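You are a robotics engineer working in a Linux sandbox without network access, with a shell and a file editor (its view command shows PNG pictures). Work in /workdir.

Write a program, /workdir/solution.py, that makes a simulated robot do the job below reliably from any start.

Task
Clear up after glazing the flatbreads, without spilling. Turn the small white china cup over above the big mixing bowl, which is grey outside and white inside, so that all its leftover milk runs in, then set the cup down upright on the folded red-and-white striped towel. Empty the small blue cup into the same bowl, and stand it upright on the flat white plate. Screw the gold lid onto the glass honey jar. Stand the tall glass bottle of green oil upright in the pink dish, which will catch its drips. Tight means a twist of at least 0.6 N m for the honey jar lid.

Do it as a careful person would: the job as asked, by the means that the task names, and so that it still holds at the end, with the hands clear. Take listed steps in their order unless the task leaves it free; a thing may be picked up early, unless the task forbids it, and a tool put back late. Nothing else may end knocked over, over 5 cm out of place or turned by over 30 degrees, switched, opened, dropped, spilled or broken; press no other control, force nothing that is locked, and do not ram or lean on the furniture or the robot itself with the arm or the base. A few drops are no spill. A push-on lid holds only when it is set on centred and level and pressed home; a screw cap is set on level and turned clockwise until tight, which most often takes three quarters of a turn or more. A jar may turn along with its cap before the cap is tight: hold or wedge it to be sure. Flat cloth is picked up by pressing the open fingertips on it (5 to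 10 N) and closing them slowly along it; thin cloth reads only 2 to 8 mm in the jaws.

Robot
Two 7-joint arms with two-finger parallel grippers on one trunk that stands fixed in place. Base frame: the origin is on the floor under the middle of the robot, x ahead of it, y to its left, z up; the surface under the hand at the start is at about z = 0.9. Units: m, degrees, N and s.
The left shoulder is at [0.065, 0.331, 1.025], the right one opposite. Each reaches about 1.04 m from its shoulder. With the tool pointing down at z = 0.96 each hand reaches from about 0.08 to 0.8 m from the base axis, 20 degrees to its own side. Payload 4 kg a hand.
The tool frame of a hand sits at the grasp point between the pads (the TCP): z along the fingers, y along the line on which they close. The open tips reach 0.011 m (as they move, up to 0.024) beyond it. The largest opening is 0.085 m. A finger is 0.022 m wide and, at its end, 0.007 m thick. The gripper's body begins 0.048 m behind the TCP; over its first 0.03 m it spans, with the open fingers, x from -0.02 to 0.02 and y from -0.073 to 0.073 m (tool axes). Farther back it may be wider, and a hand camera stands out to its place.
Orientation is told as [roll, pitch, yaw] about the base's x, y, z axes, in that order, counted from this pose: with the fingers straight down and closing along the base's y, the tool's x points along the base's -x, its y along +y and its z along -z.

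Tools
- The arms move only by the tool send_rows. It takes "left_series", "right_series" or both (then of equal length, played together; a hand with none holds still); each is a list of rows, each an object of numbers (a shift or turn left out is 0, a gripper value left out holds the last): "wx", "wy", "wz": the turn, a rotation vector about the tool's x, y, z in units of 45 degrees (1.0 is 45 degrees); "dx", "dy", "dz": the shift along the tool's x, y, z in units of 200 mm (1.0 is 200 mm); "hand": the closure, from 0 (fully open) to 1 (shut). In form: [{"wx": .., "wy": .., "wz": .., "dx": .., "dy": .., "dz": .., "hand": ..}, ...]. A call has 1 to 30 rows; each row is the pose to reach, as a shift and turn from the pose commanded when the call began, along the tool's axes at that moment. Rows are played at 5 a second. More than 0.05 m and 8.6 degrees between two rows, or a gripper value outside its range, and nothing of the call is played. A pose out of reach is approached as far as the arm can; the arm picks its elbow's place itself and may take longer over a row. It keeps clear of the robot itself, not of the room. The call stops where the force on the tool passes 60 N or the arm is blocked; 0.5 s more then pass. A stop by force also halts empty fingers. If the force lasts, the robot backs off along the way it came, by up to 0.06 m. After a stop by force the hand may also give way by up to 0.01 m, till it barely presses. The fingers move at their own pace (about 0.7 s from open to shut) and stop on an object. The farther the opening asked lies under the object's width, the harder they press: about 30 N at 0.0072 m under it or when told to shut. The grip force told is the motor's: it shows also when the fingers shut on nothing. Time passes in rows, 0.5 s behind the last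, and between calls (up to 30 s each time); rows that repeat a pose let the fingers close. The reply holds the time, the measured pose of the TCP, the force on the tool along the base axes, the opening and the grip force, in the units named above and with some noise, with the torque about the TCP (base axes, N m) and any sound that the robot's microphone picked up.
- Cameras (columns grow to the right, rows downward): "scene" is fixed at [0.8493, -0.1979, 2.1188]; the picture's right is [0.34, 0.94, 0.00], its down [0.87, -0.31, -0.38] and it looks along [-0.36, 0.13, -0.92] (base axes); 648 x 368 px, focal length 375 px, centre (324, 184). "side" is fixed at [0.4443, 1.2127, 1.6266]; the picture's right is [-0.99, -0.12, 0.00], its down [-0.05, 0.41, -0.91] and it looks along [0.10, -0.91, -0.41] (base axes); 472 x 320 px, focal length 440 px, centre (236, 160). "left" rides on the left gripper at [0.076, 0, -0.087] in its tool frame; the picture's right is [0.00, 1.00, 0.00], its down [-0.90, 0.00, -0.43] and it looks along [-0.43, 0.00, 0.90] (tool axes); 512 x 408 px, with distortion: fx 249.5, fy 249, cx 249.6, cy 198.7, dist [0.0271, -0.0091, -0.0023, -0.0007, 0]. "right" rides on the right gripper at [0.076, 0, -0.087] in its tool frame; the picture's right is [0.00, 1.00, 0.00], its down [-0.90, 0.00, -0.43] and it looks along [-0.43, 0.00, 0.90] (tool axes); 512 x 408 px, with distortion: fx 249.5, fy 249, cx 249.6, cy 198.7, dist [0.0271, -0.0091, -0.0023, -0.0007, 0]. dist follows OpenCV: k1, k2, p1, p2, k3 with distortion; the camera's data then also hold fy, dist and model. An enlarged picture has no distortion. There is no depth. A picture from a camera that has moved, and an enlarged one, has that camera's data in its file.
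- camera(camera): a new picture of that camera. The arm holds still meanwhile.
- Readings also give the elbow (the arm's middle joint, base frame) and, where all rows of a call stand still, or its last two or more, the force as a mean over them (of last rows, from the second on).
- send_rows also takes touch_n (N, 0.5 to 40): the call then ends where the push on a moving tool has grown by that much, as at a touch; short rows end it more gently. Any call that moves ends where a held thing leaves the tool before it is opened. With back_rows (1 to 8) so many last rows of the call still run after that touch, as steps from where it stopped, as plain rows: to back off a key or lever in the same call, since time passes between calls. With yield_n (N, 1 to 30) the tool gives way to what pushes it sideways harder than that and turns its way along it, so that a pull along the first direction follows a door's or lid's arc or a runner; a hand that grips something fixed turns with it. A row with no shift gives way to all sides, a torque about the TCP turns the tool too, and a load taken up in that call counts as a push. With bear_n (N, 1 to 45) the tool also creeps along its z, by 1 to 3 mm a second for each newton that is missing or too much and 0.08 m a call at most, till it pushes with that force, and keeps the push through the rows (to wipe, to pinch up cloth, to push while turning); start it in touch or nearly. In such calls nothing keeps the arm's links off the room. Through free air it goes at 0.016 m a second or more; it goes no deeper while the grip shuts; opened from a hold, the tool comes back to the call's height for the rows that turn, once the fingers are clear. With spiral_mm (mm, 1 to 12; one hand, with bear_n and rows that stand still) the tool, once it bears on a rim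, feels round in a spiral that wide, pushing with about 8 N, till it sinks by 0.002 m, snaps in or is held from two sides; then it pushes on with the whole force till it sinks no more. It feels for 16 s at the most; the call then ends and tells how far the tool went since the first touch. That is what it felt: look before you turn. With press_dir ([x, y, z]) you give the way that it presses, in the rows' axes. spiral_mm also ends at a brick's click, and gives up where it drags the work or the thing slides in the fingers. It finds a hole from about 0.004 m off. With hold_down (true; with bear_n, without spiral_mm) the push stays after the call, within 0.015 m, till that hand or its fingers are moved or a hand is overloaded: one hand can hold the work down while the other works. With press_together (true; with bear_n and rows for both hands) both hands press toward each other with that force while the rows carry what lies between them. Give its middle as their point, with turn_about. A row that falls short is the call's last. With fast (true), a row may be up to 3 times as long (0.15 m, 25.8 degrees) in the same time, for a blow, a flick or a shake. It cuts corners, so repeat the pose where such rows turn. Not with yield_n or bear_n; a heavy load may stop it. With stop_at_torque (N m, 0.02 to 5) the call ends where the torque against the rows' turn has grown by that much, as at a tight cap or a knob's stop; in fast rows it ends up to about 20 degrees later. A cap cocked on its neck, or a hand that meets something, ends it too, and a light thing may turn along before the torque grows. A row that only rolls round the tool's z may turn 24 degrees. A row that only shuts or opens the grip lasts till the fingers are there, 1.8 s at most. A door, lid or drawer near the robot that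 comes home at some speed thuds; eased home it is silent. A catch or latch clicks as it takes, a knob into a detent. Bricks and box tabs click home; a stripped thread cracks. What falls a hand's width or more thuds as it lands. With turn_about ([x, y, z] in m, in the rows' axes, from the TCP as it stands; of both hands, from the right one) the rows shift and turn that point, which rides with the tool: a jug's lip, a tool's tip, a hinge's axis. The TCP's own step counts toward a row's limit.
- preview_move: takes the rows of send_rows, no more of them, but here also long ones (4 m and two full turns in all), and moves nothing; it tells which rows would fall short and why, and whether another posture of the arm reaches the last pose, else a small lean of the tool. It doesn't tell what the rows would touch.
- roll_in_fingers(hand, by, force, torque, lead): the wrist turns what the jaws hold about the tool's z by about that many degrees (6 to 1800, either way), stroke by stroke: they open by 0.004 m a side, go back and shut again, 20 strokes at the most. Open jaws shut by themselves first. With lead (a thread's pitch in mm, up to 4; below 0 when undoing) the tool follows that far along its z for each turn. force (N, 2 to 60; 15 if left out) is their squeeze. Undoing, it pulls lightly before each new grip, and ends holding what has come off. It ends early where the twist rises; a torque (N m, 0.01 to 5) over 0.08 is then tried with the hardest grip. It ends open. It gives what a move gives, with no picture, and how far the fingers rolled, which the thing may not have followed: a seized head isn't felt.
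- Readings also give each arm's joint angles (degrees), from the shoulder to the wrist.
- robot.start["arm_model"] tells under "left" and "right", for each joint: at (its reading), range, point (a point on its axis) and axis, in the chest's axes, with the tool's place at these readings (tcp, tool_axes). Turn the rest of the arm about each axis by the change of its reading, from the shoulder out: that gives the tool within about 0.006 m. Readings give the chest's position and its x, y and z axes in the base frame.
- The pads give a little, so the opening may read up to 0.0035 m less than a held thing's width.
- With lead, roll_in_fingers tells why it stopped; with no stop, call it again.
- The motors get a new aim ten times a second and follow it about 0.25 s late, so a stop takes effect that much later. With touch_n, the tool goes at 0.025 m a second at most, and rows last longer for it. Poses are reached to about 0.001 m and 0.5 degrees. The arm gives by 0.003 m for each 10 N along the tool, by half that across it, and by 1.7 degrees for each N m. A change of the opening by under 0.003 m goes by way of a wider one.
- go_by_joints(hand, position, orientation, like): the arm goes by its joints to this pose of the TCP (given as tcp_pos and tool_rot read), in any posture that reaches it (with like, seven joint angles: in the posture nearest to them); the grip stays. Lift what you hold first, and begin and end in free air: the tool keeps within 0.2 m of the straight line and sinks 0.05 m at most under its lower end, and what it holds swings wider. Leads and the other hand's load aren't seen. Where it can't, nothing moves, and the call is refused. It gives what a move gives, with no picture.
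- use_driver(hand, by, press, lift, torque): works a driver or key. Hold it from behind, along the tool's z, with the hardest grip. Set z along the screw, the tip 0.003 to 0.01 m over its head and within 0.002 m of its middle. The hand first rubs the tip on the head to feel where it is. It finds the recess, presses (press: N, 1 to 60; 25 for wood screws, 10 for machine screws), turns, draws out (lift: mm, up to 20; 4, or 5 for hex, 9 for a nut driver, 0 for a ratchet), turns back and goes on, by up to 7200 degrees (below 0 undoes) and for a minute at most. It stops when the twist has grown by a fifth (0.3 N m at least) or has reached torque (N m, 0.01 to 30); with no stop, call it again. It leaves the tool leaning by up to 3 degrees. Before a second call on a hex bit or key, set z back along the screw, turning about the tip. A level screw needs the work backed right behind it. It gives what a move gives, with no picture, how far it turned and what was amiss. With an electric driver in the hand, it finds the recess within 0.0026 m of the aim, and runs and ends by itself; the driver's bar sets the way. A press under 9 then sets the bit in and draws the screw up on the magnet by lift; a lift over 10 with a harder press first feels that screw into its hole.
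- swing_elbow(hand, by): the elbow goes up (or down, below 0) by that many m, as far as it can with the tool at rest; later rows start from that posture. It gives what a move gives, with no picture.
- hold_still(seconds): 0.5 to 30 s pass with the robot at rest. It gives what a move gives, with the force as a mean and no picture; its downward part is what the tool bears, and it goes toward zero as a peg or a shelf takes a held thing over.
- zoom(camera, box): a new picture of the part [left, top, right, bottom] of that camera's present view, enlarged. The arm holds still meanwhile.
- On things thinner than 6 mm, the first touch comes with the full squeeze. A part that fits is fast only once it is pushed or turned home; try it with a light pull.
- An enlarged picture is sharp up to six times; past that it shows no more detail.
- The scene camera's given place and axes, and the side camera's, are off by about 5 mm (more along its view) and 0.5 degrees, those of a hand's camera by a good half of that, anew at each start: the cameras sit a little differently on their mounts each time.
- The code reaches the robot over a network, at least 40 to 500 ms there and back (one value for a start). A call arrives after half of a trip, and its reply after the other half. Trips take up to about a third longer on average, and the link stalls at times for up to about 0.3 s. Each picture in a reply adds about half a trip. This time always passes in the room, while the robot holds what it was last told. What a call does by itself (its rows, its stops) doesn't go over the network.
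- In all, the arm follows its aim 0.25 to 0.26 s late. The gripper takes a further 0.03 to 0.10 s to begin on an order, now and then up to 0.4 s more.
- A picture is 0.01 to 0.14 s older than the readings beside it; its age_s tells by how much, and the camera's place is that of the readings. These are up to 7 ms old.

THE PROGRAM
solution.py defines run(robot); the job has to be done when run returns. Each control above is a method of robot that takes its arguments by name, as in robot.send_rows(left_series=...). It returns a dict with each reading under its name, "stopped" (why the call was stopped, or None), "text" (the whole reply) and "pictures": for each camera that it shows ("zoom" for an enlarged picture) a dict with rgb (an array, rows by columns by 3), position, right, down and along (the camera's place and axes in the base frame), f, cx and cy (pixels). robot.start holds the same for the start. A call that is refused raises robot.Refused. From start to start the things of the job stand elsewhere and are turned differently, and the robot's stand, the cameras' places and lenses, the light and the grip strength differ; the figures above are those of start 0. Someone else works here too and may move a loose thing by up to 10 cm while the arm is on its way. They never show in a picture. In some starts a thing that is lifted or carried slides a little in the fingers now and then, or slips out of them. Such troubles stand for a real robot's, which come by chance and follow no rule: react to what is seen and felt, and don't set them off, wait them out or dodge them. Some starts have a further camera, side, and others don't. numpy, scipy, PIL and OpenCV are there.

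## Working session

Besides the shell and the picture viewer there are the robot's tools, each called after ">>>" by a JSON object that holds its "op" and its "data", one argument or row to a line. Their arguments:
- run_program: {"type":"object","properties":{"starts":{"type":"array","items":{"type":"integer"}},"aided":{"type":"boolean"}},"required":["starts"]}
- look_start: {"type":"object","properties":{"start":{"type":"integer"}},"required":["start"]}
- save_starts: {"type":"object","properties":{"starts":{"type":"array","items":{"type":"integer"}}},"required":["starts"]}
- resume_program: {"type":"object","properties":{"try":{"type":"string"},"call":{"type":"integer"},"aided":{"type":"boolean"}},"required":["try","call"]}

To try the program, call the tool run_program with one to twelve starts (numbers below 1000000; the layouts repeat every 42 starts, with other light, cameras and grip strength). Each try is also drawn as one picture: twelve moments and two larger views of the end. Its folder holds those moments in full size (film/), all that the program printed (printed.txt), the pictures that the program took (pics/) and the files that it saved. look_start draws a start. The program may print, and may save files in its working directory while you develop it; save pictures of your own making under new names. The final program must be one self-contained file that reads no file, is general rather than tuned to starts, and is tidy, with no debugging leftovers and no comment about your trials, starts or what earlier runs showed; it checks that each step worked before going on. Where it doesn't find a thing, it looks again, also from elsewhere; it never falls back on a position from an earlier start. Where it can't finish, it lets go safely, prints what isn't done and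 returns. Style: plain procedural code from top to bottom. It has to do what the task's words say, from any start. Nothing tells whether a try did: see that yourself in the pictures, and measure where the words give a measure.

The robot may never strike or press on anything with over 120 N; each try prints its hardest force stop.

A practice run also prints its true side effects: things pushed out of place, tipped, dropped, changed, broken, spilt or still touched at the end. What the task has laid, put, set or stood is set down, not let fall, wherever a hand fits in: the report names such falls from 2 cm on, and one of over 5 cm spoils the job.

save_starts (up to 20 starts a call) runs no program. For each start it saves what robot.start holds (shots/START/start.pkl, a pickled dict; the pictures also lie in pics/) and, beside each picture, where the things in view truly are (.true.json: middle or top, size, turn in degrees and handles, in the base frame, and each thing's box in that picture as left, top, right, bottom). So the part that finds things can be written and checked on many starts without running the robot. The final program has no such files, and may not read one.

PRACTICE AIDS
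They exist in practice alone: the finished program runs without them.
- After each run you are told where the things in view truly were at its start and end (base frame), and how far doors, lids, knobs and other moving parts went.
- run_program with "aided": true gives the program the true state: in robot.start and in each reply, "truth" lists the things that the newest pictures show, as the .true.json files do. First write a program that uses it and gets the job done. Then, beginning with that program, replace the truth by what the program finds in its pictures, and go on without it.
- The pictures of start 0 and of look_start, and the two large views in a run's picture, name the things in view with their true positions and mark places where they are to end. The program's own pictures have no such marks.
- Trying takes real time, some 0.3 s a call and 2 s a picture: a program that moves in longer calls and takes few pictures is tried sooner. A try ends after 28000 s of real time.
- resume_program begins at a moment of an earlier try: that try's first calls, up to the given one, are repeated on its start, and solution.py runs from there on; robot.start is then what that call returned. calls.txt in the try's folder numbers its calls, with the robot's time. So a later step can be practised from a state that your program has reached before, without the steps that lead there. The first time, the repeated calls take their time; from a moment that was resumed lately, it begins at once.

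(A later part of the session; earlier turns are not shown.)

>>> {"op": "resume_program", "data": {
  "try": "022_start147",
  "call": 118
}}

```text
start 147: the program ran to its end; ended at 244 s after 25 calls; force stops 0; side effects: honey jar/cap is still touched; picture: runs/028_start147/film.png
truly, at the start (base frame, m): ramekin middle [0.309, 0.145, 0.923], turned -9.0 degrees; stoneware mixing bowl middle [0.599, -0.238, 0.962], turned 2.0 degrees; folded tea towel middle [0.32, -0.093, 0.908], turned 131.0 degrees; ramekin middle [0.455, 0.238, 0.923], turned 58.0 degrees; side plate middle [0.861, -0.019, 0.91], turned 92.0 degrees; honey jar middle [0.319, -0.421, 0.948], turned -100.0 degrees; olive oil bottle middle [0.619, 0.357, 1.096], turned 122.0 degrees; deep dish middle [0.793, 0.25, 0.92], turned 159.0 degrees; honey jar lid middle [0.235, -0.25, 0.907], turned 180.0 degrees; red dough scraper middle [0.302, 0.316, 0.903], turned -177.0 degrees
truly, at the end (base frame, m): ramekin middle [0.32, -0.111, 0.94], turned -36.0 degrees; stoneware mixing bowl middle [0.599, -0.238, 0.962], turned 2.0 degrees; folded tea towel middle [0.32, -0.093, 0.908], turned 131.0 degrees; ramekin middle [0.859, -0.022, 0.929], turned 96.0 degrees; side plate middle [0.861, -0.019, 0.91], turned 92.0 degrees; honey jar middle [0.3, -0.424, 0.948], turned 162.0 degrees; olive oil bottle middle [0.619, 0.357, 1.096], turned 122.0 degrees; deep dish middle [0.793, 0.25, 0.92], turned 159.0 degrees; honey jar lid middle [0.321, -0.424, 1.003], turned 30.0 degrees
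truly, parts that move: fifth steel cupboard door turns from 0 (shut) to 100 (open) degrees: 0 at the start, 0 to 0 on the way, 0 at the end
send_rows [] [0.3198, -0.4198, 1.0254] [0.3, 0.1, 70.2] [-0.8, -0.1, 0.7] [0.03, -0.02, 0.01]
hold_still [] [0.3197, -0.4198, 1.0253] [0.3, 0.1, 70.2] [0.9, 0.4, 0.3] [-0.02, 0.04, 0.03]
send_rows [] [0.3197, -0.4198, 1.0253] [0.3, 0.1, 70.2] [0.4, 1.1, 0.0] [0.0, -0.02, 0.01]
send_rows ['touch_n'] [0.3195, -0.4202, 1.0171] [0.3, 0.1, 70.2] [-0.4, 0.6, -0.2] [-0.01, -0.05, 0.0]
send_rows ['bear_n'] [0.3202, -0.4198, 1.0168] [0.0, 0.2, 38.0] [0.1, 0.0, 6.3] [-0.01, 0.12, 0.01]
send_rows [] [0.3199, -0.4198, 1.0234] [-0.1, 0.0, 38.1] [0.3, -0.4, 0.0] [-0.04, -0.01, 0.01]
send_rows [] [0.3176, -0.4202, 1.0231] [-0.1, -0.4, 70.0] [0.4, -0.1, 0.3] [0.03, 0.01, -0.01]
hold_still [] [0.3176, -0.4202, 1.0232] [-0.1, -0.3, 70.0] [-0.5, -0.3, -1.2] [0.01, 0.0, 0.03]
send_rows [] [0.3178, -0.4193, 1.0232] [-0.1, -0.3, 70.0] [-0.4, -0.5, -0.1] [-0.02, 0.0, 0.0]
send_rows ['touch_n'] [0.3182, -0.4193, 1.017] [-0.1, -0.3, 70.0] [-0.7, 0.6, -0.1] [-0.02, 0.0, -0.04]
send_rows ['bear_n'] [0.3188, -0.4185, 1.0167] [-0.4, -0.5, 38.2] [-0.6, 0.6, 8.2] [-0.1, -0.05, 0.02]
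send_rows [] [0.3178, -0.4196, 1.0238] [0.4, -0.5, 38.2] [-0.3, 1.0, -0.1] [0.0, -0.03, -0.01]
send_rows [] [0.3173, -0.4223, 1.0238] [0.5, -0.3, 70.2] [1.5, 0.2, 0.1] [-0.01, -0.03, 0.0]
hold_still [] [0.3174, -0.4223, 1.0239] [0.5, -0.2, 70.2] [-0.6, -0.4, -0.7] [-0.03, -0.04, 0.0]
send_rows [] [0.3188, -0.4208, 1.0239] [0.5, -0.2, 70.2] [-0.3, 0.9, -0.1] [0.03, 0.0, -0.03]
send_rows ['touch_n'] [0.319, -0.4204, 1.0164] [0.6, -0.3, 70.2] [0.0, 0.4, -0.6] [0.03, 0.01, 0.0]
send_rows ['bear_n'] [0.3197, -0.4203, 1.0153] [-0.5, -0.2, 38.0] [1.0, 1.0, 7.2] [-0.11, 0.02, 0.0]
send_rows [] [0.3188, -0.4213, 1.0229] [0.2, -0.2, 38.0] [-0.5, -0.6, -0.1] [0.01, -0.02, -0.01]
send_rows [] [0.3169, -0.4235, 1.0227] [0.2, -0.3, 70.3] [-0.4, 0.7, 0.3] [0.0, 0.01, 0.01]
hold_still [] [0.3169, -0.4236, 1.0227] [0.2, -0.3, 70.3] [0.5, -0.8, -0.5] [-0.02, -0.01, -0.02]
send_rows [] [0.3171, -0.4226, 1.0238] [0.2, -0.3, 70.3] [0.0, 0.4, 0.8] [0.02, 0.02, -0.01]
send_rows ['touch_n'] [0.3171, -0.4226, 1.0179] [0.2, -0.3, 70.3] [0.6, 0.0, 0.1] [-0.01, 0.03, -0.01]
send_rows ['bear_n'] [0.3183, -0.4221, 1.0162] [-0.6, -0.4, 38.2] [0.5, 0.1, 7.0] [-0.17, -0.16, 0.0]
send_rows [] [0.3172, -0.4226, 1.0237] [0.5, -0.3, 38.1] [1.2, -1.0, 0.0] [0.0, 0.01, 0.0]
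False
send_rows ['bear_n'] [0.3193, -0.4231, 1.017] [-0.4, -0.6, -41.7] [3.0, -2.8, 11.4] [-0.32, 0.1, 0.1]
```

>>> {"op": "resume_program", "data": {
  "try": "023_start180",
  "call": 118
}}

```text
start 180: the program ran to its end; ended at 278 s after 24 calls; force stops 0; side effects: honey jar/cap is still touched; picture: runs/029_start180/film.png
truly, at the start (base frame, m): ramekin middle [0.323, 0.292, 0.923], turned -72.0 degrees; stoneware mixing bowl middle [0.586, -0.175, 0.962], turned 93.0 degrees; folded tea towel middle [0.277, 0.059, 0.908], turned 175.0 degrees; ramekin middle [0.515, 0.206, 0.923], turned -141.0 degrees; side plate middle [0.872, 0.057, 0.91], turned -104.0 degrees; honey jar middle [0.391, -0.127, 0.948], turned 169.0 degrees; olive oil bottle middle [0.471, 0.388, 1.096], turned -5.0 degrees; deep dish middle [0.9, 0.311, 0.92], turned 180.0 degrees; honey jar lid middle [0.258, -0.15, 0.907], turned -180.0 degrees
truly, at the end (base frame, m): ramekin middle [0.278, 0.051, 0.94], turned -123.0 degrees; stoneware mixing bowl middle [0.586, -0.175, 0.962], turned 93.0 degrees; folded tea towel middle [0.278, 0.058, 0.908], turned 174.0 degrees; ramekin middle [0.864, 0.06, 0.929], turned -156.0 degrees; side plate middle [0.872, 0.057, 0.91], turned -104.0 degrees; honey jar middle [0.397, -0.126, 0.948], turned 109.0 degrees; olive oil bottle middle [0.471, 0.388, 1.096], turned -5.0 degrees; deep dish middle [0.9, 0.311, 0.92], turned 180.0 degrees; honey jar lid middle [0.397, -0.126, 0.995], turned 48.0 degrees
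send_rows [] [0.3936, -0.1235, 1.0269] [-0.1, -0.1, -135.1] [-0.2, 1.2, 0.1] [0.02, 0.02, -0.01]
hold_still [] [0.3936, -0.1235, 1.0268] [-0.1, -0.1, -135.1] [-1.0, -0.4, -0.7] [0.02, 0.02, -0.02]
send_rows [] [0.3928, -0.1241, 1.0267] [-0.1, -0.1, -135.1] [-0.8, 0.2, 0.3] [-0.01, 0.0, 0.01]
send_rows ['touch_n'] [0.3921, -0.1239, 1.0177] [-0.1, -0.1, -135.1] [0.3, -0.7, 0.1] [-0.02, -0.02, 0.03]
send_rows ['bear_n'] [0.3928, -0.1227, 1.0172] [0.2, 0.4, -167.1] [1.3, -0.1, 6.9] [-0.22, -0.05, 0.0]
send_rows [] [0.3917, -0.1234, 1.0218] [-0.2, 0.1, -167.1] [0.1, -0.1, -0.3] [-0.01, 0.02, 0.03]
send_rows [] [0.3924, -0.1265, 1.0233] [-0.2, -0.4, -135.0] [-0.4, 0.0, 0.6] [-0.01, 0.03, 0.01]
hold_still [] [0.3924, -0.1265, 1.0233] [-0.2, -0.4, -135.1] [1.3, 0.7, 0.1] [-0.02, -0.01, 0.01]
send_rows [] [0.394, -0.1268, 1.0232] [-0.2, -0.4, -135.1] [0.5, -0.3, 0.0] [0.01, -0.03, -0.01]
send_rows ['touch_n'] [0.3937, -0.1265, 1.0175] [-0.2, -0.4, -135.1] [0.9, 0.3, 0.5] [0.0, 0.02, 0.0]
send_rows ['bear_n'] [0.3932, -0.1258, 1.0169] [-0.4, -0.2, -167.1] [-0.7, 0.6, 7.0] [0.16, 0.1, 0.01]
send_rows [] [0.393, -0.1274, 1.023] [0.3, -0.5, -167.2] [-0.2, -0.5, -0.1] [0.0, 0.02, 0.0]
send_rows [] [0.3927, -0.1255, 1.0229] [0.3, -0.4, -135.0] [-0.1, -0.4, 1.0] [0.0, 0.01, 0.01]
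hold_still [] [0.3927, -0.1255, 1.0231] [0.3, -0.3, -135.0] [-0.2, -0.1, 0.4] [0.02, -0.03, 0.03]
send_rows [] [0.3931, -0.1238, 1.0231] [0.3, -0.3, -135.0] [1.1, -0.3, 0.9] [0.0, -0.01, -0.02]
send_rows ['touch_n'] [0.3924, -0.124, 1.0161] [0.3, -0.3, -135.0] [0.8, 0.4, 0.5] [-0.01, -0.02, 0.03]
send_rows ['bear_n'] [0.3928, -0.1238, 1.0138] [0.1, -0.5, -167.0] [-0.6, -1.4, 7.4] [0.02, -0.07, -0.01]
send_rows [] [0.3933, -0.1243, 1.0225] [0.1, -0.6, -166.9] [0.3, -0.5, 0.0] [0.02, -0.02, 0.03]
send_rows [] [0.3947, -0.1239, 1.0228] [-0.2, -0.1, -135.0] [0.1, 0.0, -0.7] [-0.01, -0.01, -0.01]
hold_still [] [0.3947, -0.1239, 1.0229] [-0.1, -0.1, -135.1] [0.9, 0.2, 0.2] [0.0, 0.02, -0.02]
send_rows [] [0.3938, -0.1254, 1.0227] [-0.1, -0.1, -135.1] [0.3, 0.3, -0.3] [-0.01, -0.01, 0.02]
send_rows ['touch_n'] [0.3942, -0.1253, 1.0139] [-0.2, -0.1, -135.1] [-1.5, -0.2, 0.9] [0.02, 0.01, -0.01]
send_rows ['bear_n'] [0.3947, -0.1256, 1.0099] [0.1, 0.3, -167.0] [-1.2, -0.9, 7.3] [0.04, 0.02, 0.01]
True
send_rows ['bear_n'] [0.3962, -0.1242, 1.009] [-0.1, 0.2, 112.9] [1.1, 0.9, 9.6] [-0.04, -0.08, 0.07]
```

```bash
cd /workdir; ls; cat build.sh; wc -l parts/*; cat parts/00_head.py
```

```text
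build.sh
built.py
dev
log.pkl
parts
parts_v1
parts_v2
parts_v3
pics
runs
shots
solution.py
start0
v
#!/bin/bash
cd /workdir; cat parts/00* parts/10* parts/20* parts/30* parts/40* parts/45* parts/50* > built.py
case "$1" in truth|log) (cat built.py; sed "s/AIDMODE/$1/" dev/aid.py) > solution.py;; plain) cp built.py solution.py;; esac
   48 parts/00_head.py
   85 parts/10_kin.py
  235 parts/20_plan.py
  209 parts/30_move.py
  207 parts/40_vision.py
  207 parts/45_find.py
  734 parts/50_job.py
 1725 total
"""Clear up after glazing: empty two cups, close the honey jar, stand the oil bottle in its dish.

A "way" is (x, y, z, azimuth, lean, roll): the place of a work point that rides with the tool,
the direction in which the fingers lean away from straight down, how far they lean, and the
roll about them. With no roll the hand's camera is on the upper side.
"""
import cv2
import numpy as np
from scipy.optimize import least_squares
from scipy.spatial.transform import Rotation

HANDS = ("left", "right")
TABLE = 0.9
UP = np.array([0.0, 0.0, 1.0])
KEEP = np.nan
TOOL_DOWN = np.diag([-1.0, 1.0, -1.0])
FULL_OPENING = 0.085
TABLE_MIDDLE = np.array([0.65, -0.1, TABLE])
MAP_CELL, MAP_CELLS = 0.005, 200

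# Outline of each thing as stacked upright cylinders: (radius, height).
SHAPES = {
    "white cup": [(0.045, 0.046)],
    "blue cup": [(0.045, 0.046)],
    "bowl": [(0.13, 0.125)],
    "towel": [(0.105, 0.017)],
    "plate": [(0.1, 0.02)],
    "dish": [(0.074, 0.041)],
    "jar": [(0.035, 0.1)],
    "lid": [(0.03, 0.014)],
    "bottle": [(0.056, 0.23), (0.042, 0.3), (0.028, 0.4)],
}
# Things that may stand one on the other.
PAIRS = [("white cup", "towel"), ("blue cup", "plate"), ("lid", "jar"), ("bottle", "dish")]
SEAT = {"towel": 0.017, "plate": 0.006, "dish": 0.005}   # height at which things stand on these

state = {}    # the robot, its newest readings, its arm models and where each hand was sent
places = {}   # thing -> (x, y, z) of the middle of its foot


class Trouble(Exception):
    """A step did not come off."""


class Refusal(Trouble):
    """The robot would not make a move, and nothing moved."""
```

```bash
cd /workdir; cat parts/50_job.py
```

```text
# ---------------------------------------------------------------- taking and setting down

TURNS = range(-90, 91, 18)
ALL_ROUND = range(-180, 180, 15)


def close_in(hand, name, stages, tolerance=0.015):
    """Look at a thing and go to the end of the first stage, until it stands where it is expected."""
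    for _ in range(4):
        off = look_again(hand, name)
        if off < tolerance:
            return
        plan = stages()
        follow(hand, advance(hand, plan, f"to the {name}"), plan[0][1]["point"])
    raise Trouble(f"the {name} does not stay in place")


def grip(hand, name, grasp, narrowest, widest):
    """Shut the fingers on a thing and check that they hold it; gives their opening."""
    width = set_fingers(hand, 0)
    if not narrowest < width < widest:
        set_fingers(hand, min(width + 0.025, FULL_OPENING))
        raise Trouble(f"the fingers missed the {name} (opening {width:.3f} m)")
    state["held"][hand] = name, dict(grasp, narrowest=narrowest - 0.002, origin=way_now(hand, grasp["point"]))
    return width


def still_holds(hand):
    return reading(hand, "gripper_width") > state["held"][hand][1]["narrowest"]


def check_hold(hand):
    if not still_holds(hand):
        raise Trouble(f"the {state['held'][hand][0]} has slipped out")


def lower(hand, point, depth, force):
    """Go down gently by at most depth; True if something was touched."""
    return follow(hand, resolve(way_now(hand, point), to(z=way_now(hand, point)[2] - depth)), point,
                  stride=0.004, touch_n=force)


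def release(hand, opening):
    state["held"].pop(hand, None)
    set_fingers(hand, opening)


def level_axes(lean):
    """The heading and the upward direction in the axes of an unrolled tool."""
    sine, cosine = np.sin(np.radians(lean)), np.cos(np.radians(lean))
    return np.array([cosine, 0, sine]), np.array([sine, 0, -cosine])


# ---------------------------------------------------------------- the cups

CUP_HEIGHT, PINCH_OPENING = 0.046, 0.034
CUP_LEANS = (40, 47, 55)   # a steep pinch holds more of the wall, a flat one reaches farther
CUP_CARRY = TABLE + 0.21
CUP_SLIDE = 0.0025         # the pinch narrows by this much when half of the wall has slid out of it
ON_TARGET = 0.028


def cup_grasp(side, lean):
    """A pinch on the wall to one side of the cup; the work point is the middle of the rim."""
    ahead, up = level_axes(lean)
    rim = np.array([0, side * 0.039, 0]) + 0.004 * ahead + np.interp(lean, (40, 55), (0.003, -0.002)) * up
    return dict(make_grasp(PINCH_OPENING, rim, [*(rim - 0.02 * up), 0.047], 2.0), side=side, lean=lean)


def cup_stages(hand, cup, target, grasp):
    """Named stages from above the cup to above its place on the target."""
    side, lean, empty = grasp["side"], grasp["lean"], dict(grasp, load=np.zeros((0, 4)), weight=0.0)
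    shut, rim, seat = dict(grasp, opening=0.01), places[cup][2] + CUP_HEIGHT, TABLE + SEAT[target] + CUP_HEIGHT
    free, over = surroundings(hand, [cup]), surroundings(hand, [cup, target])
    start = over if cup in state["done"] else free
    stages = {"hover": ([[to(places[cup], rim + 0.07, back=0.06)]], empty, start),
              "pinch": ([[to(places[cup], rim + 0.037), to(z=rim)]], empty, start),
              "lift": ([[to(z=rim + 0.03), to(z=CUP_CARRY)]], shut, start)}
    if cup not in state["done"]:
        stages.update({
            "near bowl": ([[to(places["bowl"], CUP_CARRY, turn, back=0.14)] for turn in TURNS], shut, free),
            "over bowl": ([[to(places["bowl"], turn=turn)] for turn in (-20, 0, 20)], shut, free),
            "pour": ([[to(z=TABLE + 0.195, turn=turn, lean=68, roll=80 * side),
                       to(z=TABLE + 0.205, lean=79, roll=115 * side),
                       to(z=TABLE + 0.255, lean=98, roll=168 * side)] for turn in (-25, 0, 25)], shut, free),
            "turn up": ([[to(z=TABLE + 0.22, turn=turn, lean=70, roll=90 * side),
                          to(z=CUP_CARRY, lean=lean, roll=0)] for turn in (-25, 0, 25)], shut, free)})
    stages.update({
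        "near target": ([[to(places[target], CUP_CARRY, turn, back=back)] for turn in TURNS for back in (0.13, 0.18)],
                        shut, free),
        "over target": ([[to(places[target], seat + 0.07, turn, back=0.025), to(places[target], seat + 0.045)]
                         for turn in (-20, 0, 20)], shut, over),
        "set down": ([[to(z=seat), to(z=seat + 0.04), to(z=seat + 0.09, back=0.08)]], empty, over)})
    return stages


def onward(stages, first):
    names = list(stages)
    return [stages[name] for name in names[names.index(first):]]


def cup_plans(cup, target):
    """Plans for both hands and both sides of the cup, with the steepest pinch that reaches with ease."""
    plans = []
    for lean in CUP_LEANS:
        for hand in HANDS:
            for side in (1, -1):
                stages = cup_stages(hand, cup, target, cup_grasp(side, lean))
                entries = entry_ways(stages["hover"][0][0][0], ALL_ROUND, [lean])
                plans += [dict(plan, cost=plan["cost"] + 3 * lean) for plan in search(hand, onward(stages, "pinch"), entries)]
    return plans


def milk_signs(hand, point):
    """The weight of the cup in a hand and the brightness of its floor; both fall when the milk has gone."""
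    weight, way = -call("hold_still", seconds=2)[f"{hand}_mean force"][2], way_now(hand, point)
    floor, _ = top_view(photograph(hand), way[:3] - 0.03 * UP + 0.012 * heading(way[3]), 10, 0.001)
    return weight, np.median(floor)


def carry_cup(cup, target):
    """Empty a cup into the bowl, unless that is done, and stand it on the target."""
    plan = enter(cup_plans(cup, target), cup)
    hand, grasp = plan["hand"], cup_grasp(plan["grasp"]["side"], plan["grasp"]["lean"])
    point = grasp["point"]

    def rest(first):
        return onward(cup_stages(hand, cup, target, grasp), first)

    def ways(stage):
        return advance(hand, rest(stage), f"with the {cup} ({stage})")

    def check_pinch():
        check_hold(hand)
        if cup not in state["done"] and reading(hand, "gripper_width") < pinched - CUP_SLIDE:
            raise Trouble(f"the {cup} has slid too far in the fingers")

    def carry(stage, goal, must_show=False):
        for _ in range(4):
            follow(hand, ways(stage), point, eased=7)
            check_pinch()
            if not has_moved(hand, goal, must_show):
                return
        raise Trouble(f"the {goal} does not stay in place")

    def pour():
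        """Turn the cup over above the bowl and up again. True if milk has left it."""
        carry("over bowl", "bowl")
        weight, brightness = milk_signs(hand, point)
        follow(hand, ways("pour"), point, swing=6)
        call("hold_still", seconds=2)
        check_hold(hand)
        follow(hand, ways("turn up"), point)
        weight_after, brightness_after = milk_signs(hand, point)
        return weight_after < weight - 0.25 or brightness_after < 0.88 * brightness

    close_in(hand, cup, lambda: rest("hover"))
    above, pinch = ways("pinch")
    follow(hand, above, point, stride=0.02, opening=PINCH_OPENING)
    if follow(hand, pinch, point, stride=0.005, touch_n=6):
        raise Trouble(f"the fingers came down on the {cup}")
    pinched = grip(hand, cup, grasp, 0.004, 0.016)
    follow(hand, ways("lift"), point, stride=0.03, eased=5)
    check_pinch()
    if cup not in state["done"]:
        carry("near bowl", "bowl", must_show=True)
        if not (pour() or pour()):
            print(f"The {cup} was turned over twice, but no milk was seen to leave it.")
        state["done"].add(cup)
    carry("near target", target)
    follow(hand, ways("over target"), point, stride=0.03, eased=5)
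    check_hold(hand)
    if not lower(hand, point, 0.07, 7):
        raise Trouble(f"the {cup} found no footing")
    rim = way_now(hand, point)
    note(cup, rim)
    release(hand, PINCH_OPENING)
    follow(hand, [resolve(rim, to(z=rim[2] + 0.042)), resolve(rim, to(z=rim[2] + 0.09, back=0.08))], point, stride=0.02)
    set_fingers(hand, FULL_OPENING)
    park(hand)


def clear_cup(cup, target):
    """Deal with a cup until it is empty and is seen standing on its target."""
    for _ in range(3):
        need(target, cup, *(() if cup in state["done"] else ("bowl",)))
        if cup in state["done"] and level_distance(places[cup], places[target]) < ON_TARGET:
            return
        carry_cup(cup, target)
    raise Trouble(f"the {cup} is not well on the {target}")


# ---------------------------------------------------------------- the lid

CAMERA_AHEAD, SIGHT_HEIGHT = 0.076, 0.083   # a hand's camera looks straight down on a thing from here
LID_GRIP, LID_OPENING = TABLE + 0.021, 0.08
JAR_TOP = TABLE + 0.096
LID_SEATED = JAR_TOP + 0.0135               # height of the TCP when the lid has sunk onto the thread
LID_SUNK = LID_SEATED + 0.0018              # any higher, and the lid is cocked on the rim
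JAR_GRIP, JAR_LEAN = TABLE + 0.048, 80
TIGHT, WELL_TIGHT = 0.67, 0.8               # measured twists, with room for the sensor's noise


def centre_of(hand, name):
    """The middle of the lid or jar, finely, from an enlarged picture taken straight above it."""
    foot = places[name]
    picture = enlarge(hand, photograph(hand), name, foot + SHAPES[name][0][1] * UP, 0.05, 0)
    if picture is None:
        raise Trouble(f"lost sight of the {name}")
    place, score = fine_spot(name, picture, foot)
    if score < SURE_SCORE:
        raise Trouble(f"the {name} does not show clearly")
    return place


def lid_stages(hand):
    lid, jar, around = places["lid"], places["jar"], surroundings(hand, ["lid", "jar"])
    empty, full = make_grasp(LID_OPENING), make_grasp(0.06, load=[0, 0, 0.014, 0.03])
    beside = surroundings(hand, ["lid"])
    sight = TABLE + 0.014 + SIGHT_HEIGHT
    return {
        "sight": ([[to(lid, sight, back=CAMERA_AHEAD)]], empty, beside),
        "second sight": ([[to(lid, turn=turn, back=CAMERA_AHEAD)] for turn in (-150, -110, 110, 150)], empty, beside),
        "take": ([[to(lid, LID_GRIP + 0.05, turn), to(z=LID_GRIP)] for turn in range(-60, 61, 30)], empty, beside),
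        "lift": ([[to(z=JAR_TOP + 0.06)]], full, beside),
        "sight jar": ([[to(jar, JAR_TOP + SIGHT_HEIGHT, turn, back=CAMERA_AHEAD)] for turn in range(-60, 181, 20)], full, around),
        "over jar": ([[to(jar, JAR_TOP + 0.045)]], full, around),
        "screw": ([[to(z=LID_SEATED), to(turn=-160)]], full, around)}


def seat_lid(hand, aim):
    """Lower the lid onto the neck, and shift it toward the side on which it rests. True once it has sunk."""
    above = resolve(way_now(hand), to(z=JAR_TOP + 0.03))
    for _ in range(4):
        follow(hand, resolve(above, to(aim)), stride=0.02, eased=4)
        unloaded = call("hold_still", seconds=0.5)[f"{hand}_ft_torque"]
        shift(hand, (aim - reading(hand, "tcp_pos")) * [1, 1, 0])
        if not lower(hand, np.zeros(3), 0.034, 5):
            return False
        if way_now(hand)[2] > LID_SUNK:
            follow(hand, [resolve(way_now(hand), to(turn=-32))] * 6, bear_n=7)
        if way_now(hand)[2] < LID_SUNK:
            return True
        aim = aim + 0.002 * heading(azimuth_of(np.cross(UP, reading(hand, "ft_torque") - unloaded)))
        follow(hand, resolve(way_now(hand), to(z=above[2])), stride=0.01)
    return False


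def set_lid_on():
    """Take the lid and set it centred on the jar's neck; gives the hand that holds it."""
    plans = []
    for hand in HANDS:
        stages = lid_stages(hand)
        plans += search(hand, onward(stages, "second sight"), entry_ways(stages["sight"][0][0][0], ALL_ROUND, [0]))
    hand = enter(plans, "lid")["hand"]

    def rest(first):
        return onward(lid_stages(hand), first)

    def ways(stage):
        return advance(hand, rest(stage), f"with the lid ({stage})")

    # Two sights from different sides tell the lid's true middle and the camera's own error.
    close_in(hand, "lid", lambda: rest("sight"), 0.008)
    first, first_turn = complex(*centre_of(hand, "lid")[:2]), np.exp(1j * np.radians(way_now(hand)[3]))
    follow(hand, ways("second sight"), opening=LID_OPENING)
    second, second_turn = complex(*centre_of(hand, "lid")[:2]), np.exp(1j * np.radians(way_now(hand)[3]))
    error = (first - second) / (first_turn - second_turn)
    if abs(error) > 0.012:
        raise Trouble("the lid moved while it was measured")
    middle = second - error * second_turn
    places["lid"] = np.array([middle.real, middle.imag, TABLE])
    above, down = ways("take")
    follow(hand, above, stride=0.03)
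    if follow(hand, down, stride=0.005, touch_n=6):
        raise Trouble("the fingers came down on the lid")
    call("hold_still", seconds=0.5)
    grip(hand, "lid", make_grasp(0.06, load=[0, 0, 0.014, 0.03]), 0.055, 0.063)
    tcp, tool = measured_pose(hand)
    off_middle = (places["lid"] - tcp)[:2] @ tool[:2, 0]
    follow(hand, ways("lift"), stride=0.03, eased=5)
    follow(hand, ways("sight jar"), eased=6)
    for _ in range(2):
        check_hold(hand)
        close_in(hand, "jar", lambda: rest("sight jar"), 0.008)
        azimuth = way_now(hand)[3]
        middle = complex(*centre_of(hand, "jar")[:2]) - error * np.exp(1j * np.radians(azimuth))
        places["jar"] = np.array([middle.real, middle.imag, TABLE])
        follow(hand, ways("over jar"), stride=0.02, eased=4)
        if seat_lid(hand, places["jar"] - off_middle * heading(azimuth)):
            return hand
        follow(hand, resolve(way_now(hand), to(z=JAR_TOP + 0.055)), stride=0.01)
        take_measured(hand)
        follow(hand, ways("sight jar"), eased=6)
    raise Trouble("the lid does not sink onto the jar's neck")


def regrip_lid(hand, turn):
    """Let go of the lid on the jar, turn the hand back, and take the lid again at the right height."""
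    release(hand, LID_OPENING)
    follow(hand, resolve(way_now(hand), to(z=LID_SEATED + 0.003, turn=turn)))
    take_measured(hand)
    follow(hand, resolve(way_now(hand), to(places["jar"], LID_SEATED - 0.001)))
    grip(hand, "jar", make_grasp(0.06), 0.055, 0.063)


def turning_room(hand, sense):
    """How many degrees the hand can turn about the jar, clockwise if sense is -1."""
    joints, around = joints_now(hand)[None], surroundings(hand, ["jar", "lid"], partner=True)
    for turn in range(10, 200, 10):
        way = resolve(way_now(hand), to(turn=sense * turn))
        joints, _ = inverse(hand, joints, *tool_pose(way[None], np.zeros(3)), 3)
        if not np.isfinite(risk(hand, joints, make_grasp(0.06), around, leeway=1)[0]):
            return turn - 30
    return 180


def screw(hand, degrees, torque, swing):
    """Turn the lid clockwise, pressing lightly, with a new grip when the wrist runs out.

    True if the twist rose to the torque before so many degrees were turned.
    """
    while degrees > 1:
        if turning_room(hand, -1) < 30:
            regrip_lid(hand, max(turning_room(hand, 1), 0))
        elif way_now(hand)[2] < LID_SEATED - 0.0045:
< truncated lines 327-388 >
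... take it with ease, if any."""
    jar = places["jar"]
    toward = azimuth_of(shoulder_of(helper) - jar)
    for distance in np.arange(0.05, 0.46, 0.05):
        for goal in jar + distance * heading(toward + np.array([0, -20, -40, 20, 40])):
            if goal[0] > min(jar[0], 0.3) and level_distance(goal, shoulder_of(helper)) < 0.92:
                plans = carry_plans(hand, goal)
                if plans and within_reach(helper, goal):
                    return carry_jar(hand, plans[0]["legs"][0])


def hold_jar(hand, helper):
    """Have the other hand take the jar from the side; gives its way out."""
    if not within_reach(helper, places["jar"]):
        bring_jar_near(hand, helper)
    plan = enter(holding_plans(helper, places["jar"]), "jar", partner=True)
    set_fingers(helper, FULL_OPENING)
    follow(helper, plan["legs"][1], stride=0.025)
    if follow(helper, plan["legs"][2], stride=0.005, touch_n=8):
        raise Trouble("the fingers bumped the jar")
    grip(helper, "jar", make_grasp(), 0.062, 0.074)
    return np.vstack(plan["legs"])[-2::-1]


def take_closed_jar():
    """Take hold of the lid that already sits on the jar; gives the hand."""
    def stages(hand):
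        around, jar = surroundings(hand, ["jar", "lid"]), places["jar"]
        return [([[to(jar, JAR_TOP + SIGHT_HEIGHT, back=CAMERA_AHEAD)]], make_grasp(), around),
                ([[to(jar, JAR_TOP + 0.045), to(z=LID_SEATED - 0.002)]], make_grasp(), around),
                ([[to(turn=-90)]], make_grasp(), around)]

    hand = enter([plan for hand in HANDS for plan in
                  search(hand, stages(hand)[1:], entry_ways(stages(hand)[0][0][0][0], ALL_ROUND, [0]))], "jar")["hand"]
    close_in(hand, "jar", lambda: stages(hand))
    above, down = advance(hand, stages(hand)[1:], "to the jar")
    follow(hand, above, stride=0.03, opening=FULL_OPENING)
    if follow(hand, down, stride=0.005, touch_n=6):
        raise Trouble("the fingers came down on the lid")
    grip(hand, "jar", make_grasp(0.06), 0.055, 0.063)
    return hand


def close_jar():
    if "jar" in state["done"]:
        return
    if "lid" in state["done"]:
        find("bottle", "jar")
    if "lid" in state["done"] and "jar" in places:
        hand = take_closed_jar()
    else:
        state["done"].discard("lid")
        need("jar", "lid")
        hand = set_lid_on()
        state["done"].add("lid")
        places.pop("lid")
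        state["held"][hand] = "jar", dict(state["held"][hand][1], origin=way_now(hand))
    screw(hand, 270, 0.3, 8)
    home = state.setdefault("jar home", places["jar"])
    helper = other_hand(hand)
    way_out = hold_jar(hand, helper)
    if not tighten(hand):
        raise Trouble("the lid does not come tight")
    state["done"].add("jar")
    release(helper, FULL_OPENING)
    follow(helper, way_out, stride=0.02)
    park(helper, partner=True)
    if level_distance(home, places["jar"]) > 0.02:
        for plan in carry_plans(hand, home)[:1]:
            carry_jar(hand, plan["legs"][0])
    release(hand, FULL_OPENING)
    shift(hand, 0.08 * UP, stride=0.02)


# ---------------------------------------------------------------- the bottle

NECK = TABLE + 0.338
BOTTLE_LIFT, BOTTLE_WEIGHT = 0.072, 16.3
DISH_HEIGHT, DISH_RIM, PUSH_OPENING = 0.041, 0.071, 0.06
IN_PLACE = 0.03
LOADED_REACH = 0.835   # the arm cannot bear the full bottle much farther from its shoulder


def bottle_grasp(lean):
    _, up = level_axes(lean)
    load = [[*(-drop * up), radius] for drop, radius in ((0.08, 0.036), (0.15, 0.047), (0.22, 0.047), (0.29, 0.047), (0.32, 0.045))]
    return make_grasp(0.03, load=load, weight=BOTTLE_WEIGHT)


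def bottle_stages(hand, lean, dish):
    bottle, full = places["bottle"], bottle_grasp(lean)
    free, over = surroundings(hand, ["bottle"]), surroundings(hand, ["bottle", "dish"])
    return {
        "sight": ([[to(bottle, NECK + 0.07, back=0.13)]], make_grasp(), surroundings(hand)),
        "take": ([[to(bottle, NECK, back=0.07), to(bottle, back=0.004)]], make_grasp(), free),
        "lift": ([[to(z=NECK + BOTTLE_LIFT)]], full, over),
        "carry": ([[to(dish, turn=turn)] for turn in range(-105, 106, 15)], full, over),
        "set down": ([[to(z=NECK + SEAT["dish"])]], full, over),
        "leave": ([[to(back=0.1)]], make_grasp(), over)}


def bottle_plans(dish):
    plans = []
    for hand in HANDS:
        if level_distance(dish, shoulder_of(hand)) < LOADED_REACH + 0.02:
            for lean in (70, 86):
                stages = bottle_stages(hand, lean, dish)
                plans += search(hand, onward(stages, "take"), entry_ways(stages["sight"][0][0][0], range(-120, 121, 10), [lean]))
    return plans


def dish_can_slide(start, goal):
    path = np.linspace(start, goal, 12)[1:]
    gaps = [np.linalg.norm((path - place)[:, :2], axis=1) - SHAPES[name][0][0]
            for name, place in places.items() if name != "dish"]
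    return np.min(gaps + [clutter_distance(path[:, 0], path[:, 1])]) > SHAPES["dish"][0][0] + 0.008


def draw_stages(hand, grasp, goal):
    rim, around = TABLE + DISH_HEIGHT, surroundings(hand, ["dish"])
    return [([[to(places["dish"], rim + 0.06, back=0.04)]], grasp, around),
            ([[to(places["dish"], rim + 0.03), to(z=rim - 0.002)]], grasp, around),
            ([[to(goal), to(z=rim + 0.06)]], grasp, around)]


def draw_plans(goal):
    plans = []
    for hand in HANDS:
        for side in (1, -1):
            stages = draw_stages(hand, make_grasp(PINCH_OPENING, [0, side * DISH_RIM, 0]), goal)
            plans += search(hand, stages[1:], entry_ways(stages[0][0][0][0], range(-90, 91, 10), (50, 60, 70)))
    return plans


def push_stages(hand, start, goal):
    """Push the dish, with the bottle in it, between the open fingertips."""
    grasp, around = make_grasp(PUSH_OPENING), surroundings(hand, ["dish", "bottle"])
    return [([[to(start, TABLE + 0.09, back=0.125)]], grasp, around),
            ([[to(start, TABLE + 0.027, back=0.1)]], grasp, around),
            ([[to(goal, back=0.08), to(goal, TABLE + 0.09, back=0.14)]], grasp, around)]


def push_plans(start, goal):
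    azimuths = azimuth_of(goal - start) + np.array([0, -8, 8, -16, 16])
    return [plan for hand in HANDS for stages in [push_stages(hand, start, goal)]
            for plan in search(hand, stages[1:], entry_ways(stages[0][0][0][0], azimuths, (45, 55, 65)))]


def drawing_choice():
    """Where to slide the dish so that an arm can bear the bottle there, with plans for it; or None."""
    dish, goals, choices = places["dish"], [], []
    for hand in HANDS:
        azimuth = azimuth_of(dish - shoulder_of(hand))
        goals += [(shoulder_of(hand) + reach * heading(azimuth + turn)) * [1, 1, 0] + TABLE * UP
                  for reach in (LOADED_REACH - 0.01, LOADED_REACH - 0.035) for turn in np.arange(-8, 8.1, 2)]
    goals = sorted((goal for goal in goals if dish_can_slide(dish, goal)), key=lambda goal: level_distance(goal, dish))
    for goal in goals[:10]:
        plans = draw_plans(goal)
        pushes = push_plans(goal, dish) if level_distance(goal, dish) > IN_PLACE else [{"cost": 0}]
        if plans and pushes and bottle_plans(goal):
            choices.append((sum(min(plan["cost"] for plan in part) for part in (plans, pushes)), goal, plans))
            if choices[-1][0] < 60:
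                break
    return min(choices, key=lambda choice: choice[0])[1:] if choices else None


def draw_dish(goal, plans):
    """Slide the empty dish to the goal by its rim."""
    dish, plan = places["dish"], enter(plans, "dish")
    hand, grasp = plan["hand"], plan["grasp"]
    close_in(hand, "dish", lambda: draw_stages(hand, grasp, goal))
    if level_distance(dish, places["dish"]) > 0.02:
        raise Trouble("the dish has been moved")
    state.setdefault("dish home", places["dish"])
    above, pinch = advance(hand, draw_stages(hand, grasp, goal)[1:], "to the dish")
    follow(hand, above, grasp["point"], stride=0.02, opening=PINCH_OPENING)
    if follow(hand, pinch, grasp["point"], stride=0.005, touch_n=6):
        raise Trouble("the fingers came down on the dish")
    grip(hand, "dish", grasp, 0.004, 0.016)
    follow(hand, resolve(pinch, to(goal)), grasp["point"], stride=0.02, eased=8)
    places["dish"] = goal
    release(hand, PINCH_OPENING)
    shift(hand, 0.06 * UP, stride=0.02)
    set_fingers(hand, FULL_OPENING)
    park(hand)


def carry_bottle(plans, aside=None):
    """Take the bottle by its neck and stand it in the dish, or else on the spot aside."""
    plan = enter(plans, "bottle")
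    hand, lean = plan["hand"], plan["entry"][4]

    def goal():
        return places["dish"] if aside is None else aside

    def rest(first):
        return onward(bottle_stages(hand, lean, goal()), first)

    def ways(stage):
        return advance(hand, rest(stage), f"with the bottle ({stage})")

    set_fingers(hand, FULL_OPENING)
    close_in(hand, "bottle", lambda: rest("sight"), 0.02)
    before, neck = ways("take")
    follow(hand, before, stride=0.025)
    if follow(hand, neck, stride=0.005, touch_n=4):
        raise Trouble("the fingers bumped the bottle")
    on_neck = grip(hand, "bottle", bottle_grasp(lean), 0.025, 0.035)
    follow(hand, ways("lift"), eased=12)
    if reading(hand, "contact_force")[2] > -0.6 * BOTTLE_WEIGHT:
        raise Trouble("the bottle did not come up")
    if reading(hand, "gripper_width") > on_neck + 0.001:
        raise Trouble("the bottle has slid down to its cap")
    has_moved(hand, "dish")
    follow(hand, ways("carry"), eased=30)
    for back in (0.0, 0.012, -0.012):
        check_hold(hand)
        if has_moved(hand, "dish"):
            follow(hand, ways("carry"), eased=15)
        follow(hand, resolve(way_now(hand), to(goal(), back=back)), eased=6)
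        if lower(hand, np.zeros(3), BOTTLE_LIFT + 0.015, 13) and way_now(hand)[2] < NECK + 0.033:
            break
        follow(hand, resolve(way_now(hand), to(z=NECK + BOTTLE_LIFT)), eased=10)
    else:
        raise Trouble("the bottle finds no footing")
    note("bottle", way_now(hand))
    release(hand, FULL_OPENING)
    follow(hand, resolve(way_now(hand), to(back=0.1)), stride=0.02)
    park(hand)


def make_room():
    """Stand the bottle on a bare spot from which it no longer bars the way to the dish."""
    bottle = places["bottle"]
    away = azimuth_of(bottle - places["dish"])
    for spot in [bottle + distance * heading(away + turn) for distance in (0.14, 0.2, 0.26) for turn in (0, -35, 35, -70, 70)]:
        plans = bottle_plans(spot) if is_bare(spot, "bottle") else []
        places["bottle"] = spot
        helps = plans and drawing_choice()
        places["bottle"] = bottle
        if helps:
            return carry_bottle(plans, spot)
    raise Trouble("the dish is too far for the bottle, and there is no room to draw it near")


def stand_bottle():
    for _ in range(5):
        need("dish", "bottle")
        if level_distance(places["bottle"], places["dish"]) < 0.04:
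            return
        if plans := bottle_plans(places["dish"]):
            carry_bottle(plans)
        elif choice := drawing_choice():
            draw_dish(*choice)
        else:
            make_room()
    raise Trouble("the bottle is not in the dish")


def return_dish():
    """Push the dish back to its place, if it had to be drawn near."""
    home = state.get("dish home")
    if home is None or level_distance(home, places["dish"]) < IN_PLACE:
        return
    need("dish")
    hand = enter(push_plans(places["dish"], home), "dish")["hand"]
    set_fingers(hand, PUSH_OPENING)
    look_by_hand(hand, "dish", 0.03)
    follow(hand, advance(hand, push_stages(hand, places["dish"], home)[1:], "to the dish"), stride=0.005, touch_n=6)
    there, away = advance(hand, push_stages(hand, places["dish"], home)[2:], "behind the dish")
    if follow(hand, there, stride=0.005, touch_n=25):
        raise Trouble("the dish does not slide")
    follow(hand, away, stride=0.02)
    places["bottle"] = places["bottle"] + home - places["dish"]
    places["dish"] = home
    park(hand)
    need("dish")
    if level_distance(home, places["dish"]) > IN_PLACE:
        raise Trouble("the dish is not back in its place")


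# ---------------------------------------------------------------- the job

def put_down(hand):
    """Set down what a hand still holds, where it was taken if it is in the air, and open the hand."""
    name, grasp = state["held"][hand]
    point, origin = grasp["point"], grasp["origin"]
    way = way_now(hand, point)
    if still_holds(hand):
        if way[2] > origin[2] + 0.025 and name != "jar":
            options = [[to(z=max(way[2], origin[2] + 0.06), lean=origin[4], roll=0), to(origin, turn=turn),
                        to(z=origin[2] + 0.05)] for turn in TURNS]
            for plan in search(hand, [(options, grasp, surroundings(hand, [name]))])[:1]:
                follow(hand, plan["legs"][0], point, stride=0.03, eased=10)
        lower(hand, point, max(way_now(hand, point)[2] - origin[2], 0) + 0.025, 3 + 0.6 * grasp["weight"])
    note(name, way_now(hand, point))
    release(hand, PINCH_OPENING if name in (*CUPS, "dish") else FULL_OPENING)


def back_off(hand):
    """Let go safely and draw the fingers straight back."""
    take_measured(hand)
    if hand in state["held"]:
        put_down(hand)
    if not is_parked(hand):
        shift(hand, -0.085 * measured_pose(hand)[1][:, 2], stride=0.02)
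    set_fingers(hand, FULL_OPENING)


def attempt(words, step, *things):
    """Carry out a step, and tell if it did not come off. True if it did."""
    try:
        step(*things)
        return True
    except Trouble as trouble:
        print(f"Trying to {words}: {trouble}.")
        return False


def accomplish(words, step, *things):
    """Try a step several times, each time ending with both arms out of the way. True if it came off."""
    for _ in range(5):
        state["entered"] = []
        done = attempt(words, step, *things)
        if not done:
            state["missed"] += state["entered"]
            for hand in level_hand_first():
                attempt("let go", back_off, hand)
        attempt("take the arms away", park_both)
        if done:
            return True
    return False


def run(robot):
    begin(robot)
    accomplish("look over the table", survey)
    steps = [("empty the white cup into the bowl and stand it on the towel", clear_cup, "white cup", "towel"),
             ("empty the blue cup into the bowl and stand it on the plate", clear_cup, "blue cup", "plate"),
             ("screw the lid onto the honey jar", close_jar),
             ("stand the oil bottle in the dish", stand_bottle),
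             ("have the dish in its place", return_dish)]
    for step in steps:
        accomplish(*step)
    # A second round finds whether everything still holds, and mends what does not.
    undone = [step[0] for step in steps if not accomplish(*step)]
    print("Not done: " + "; ".join(undone) + "." if undone else "All done.")
```

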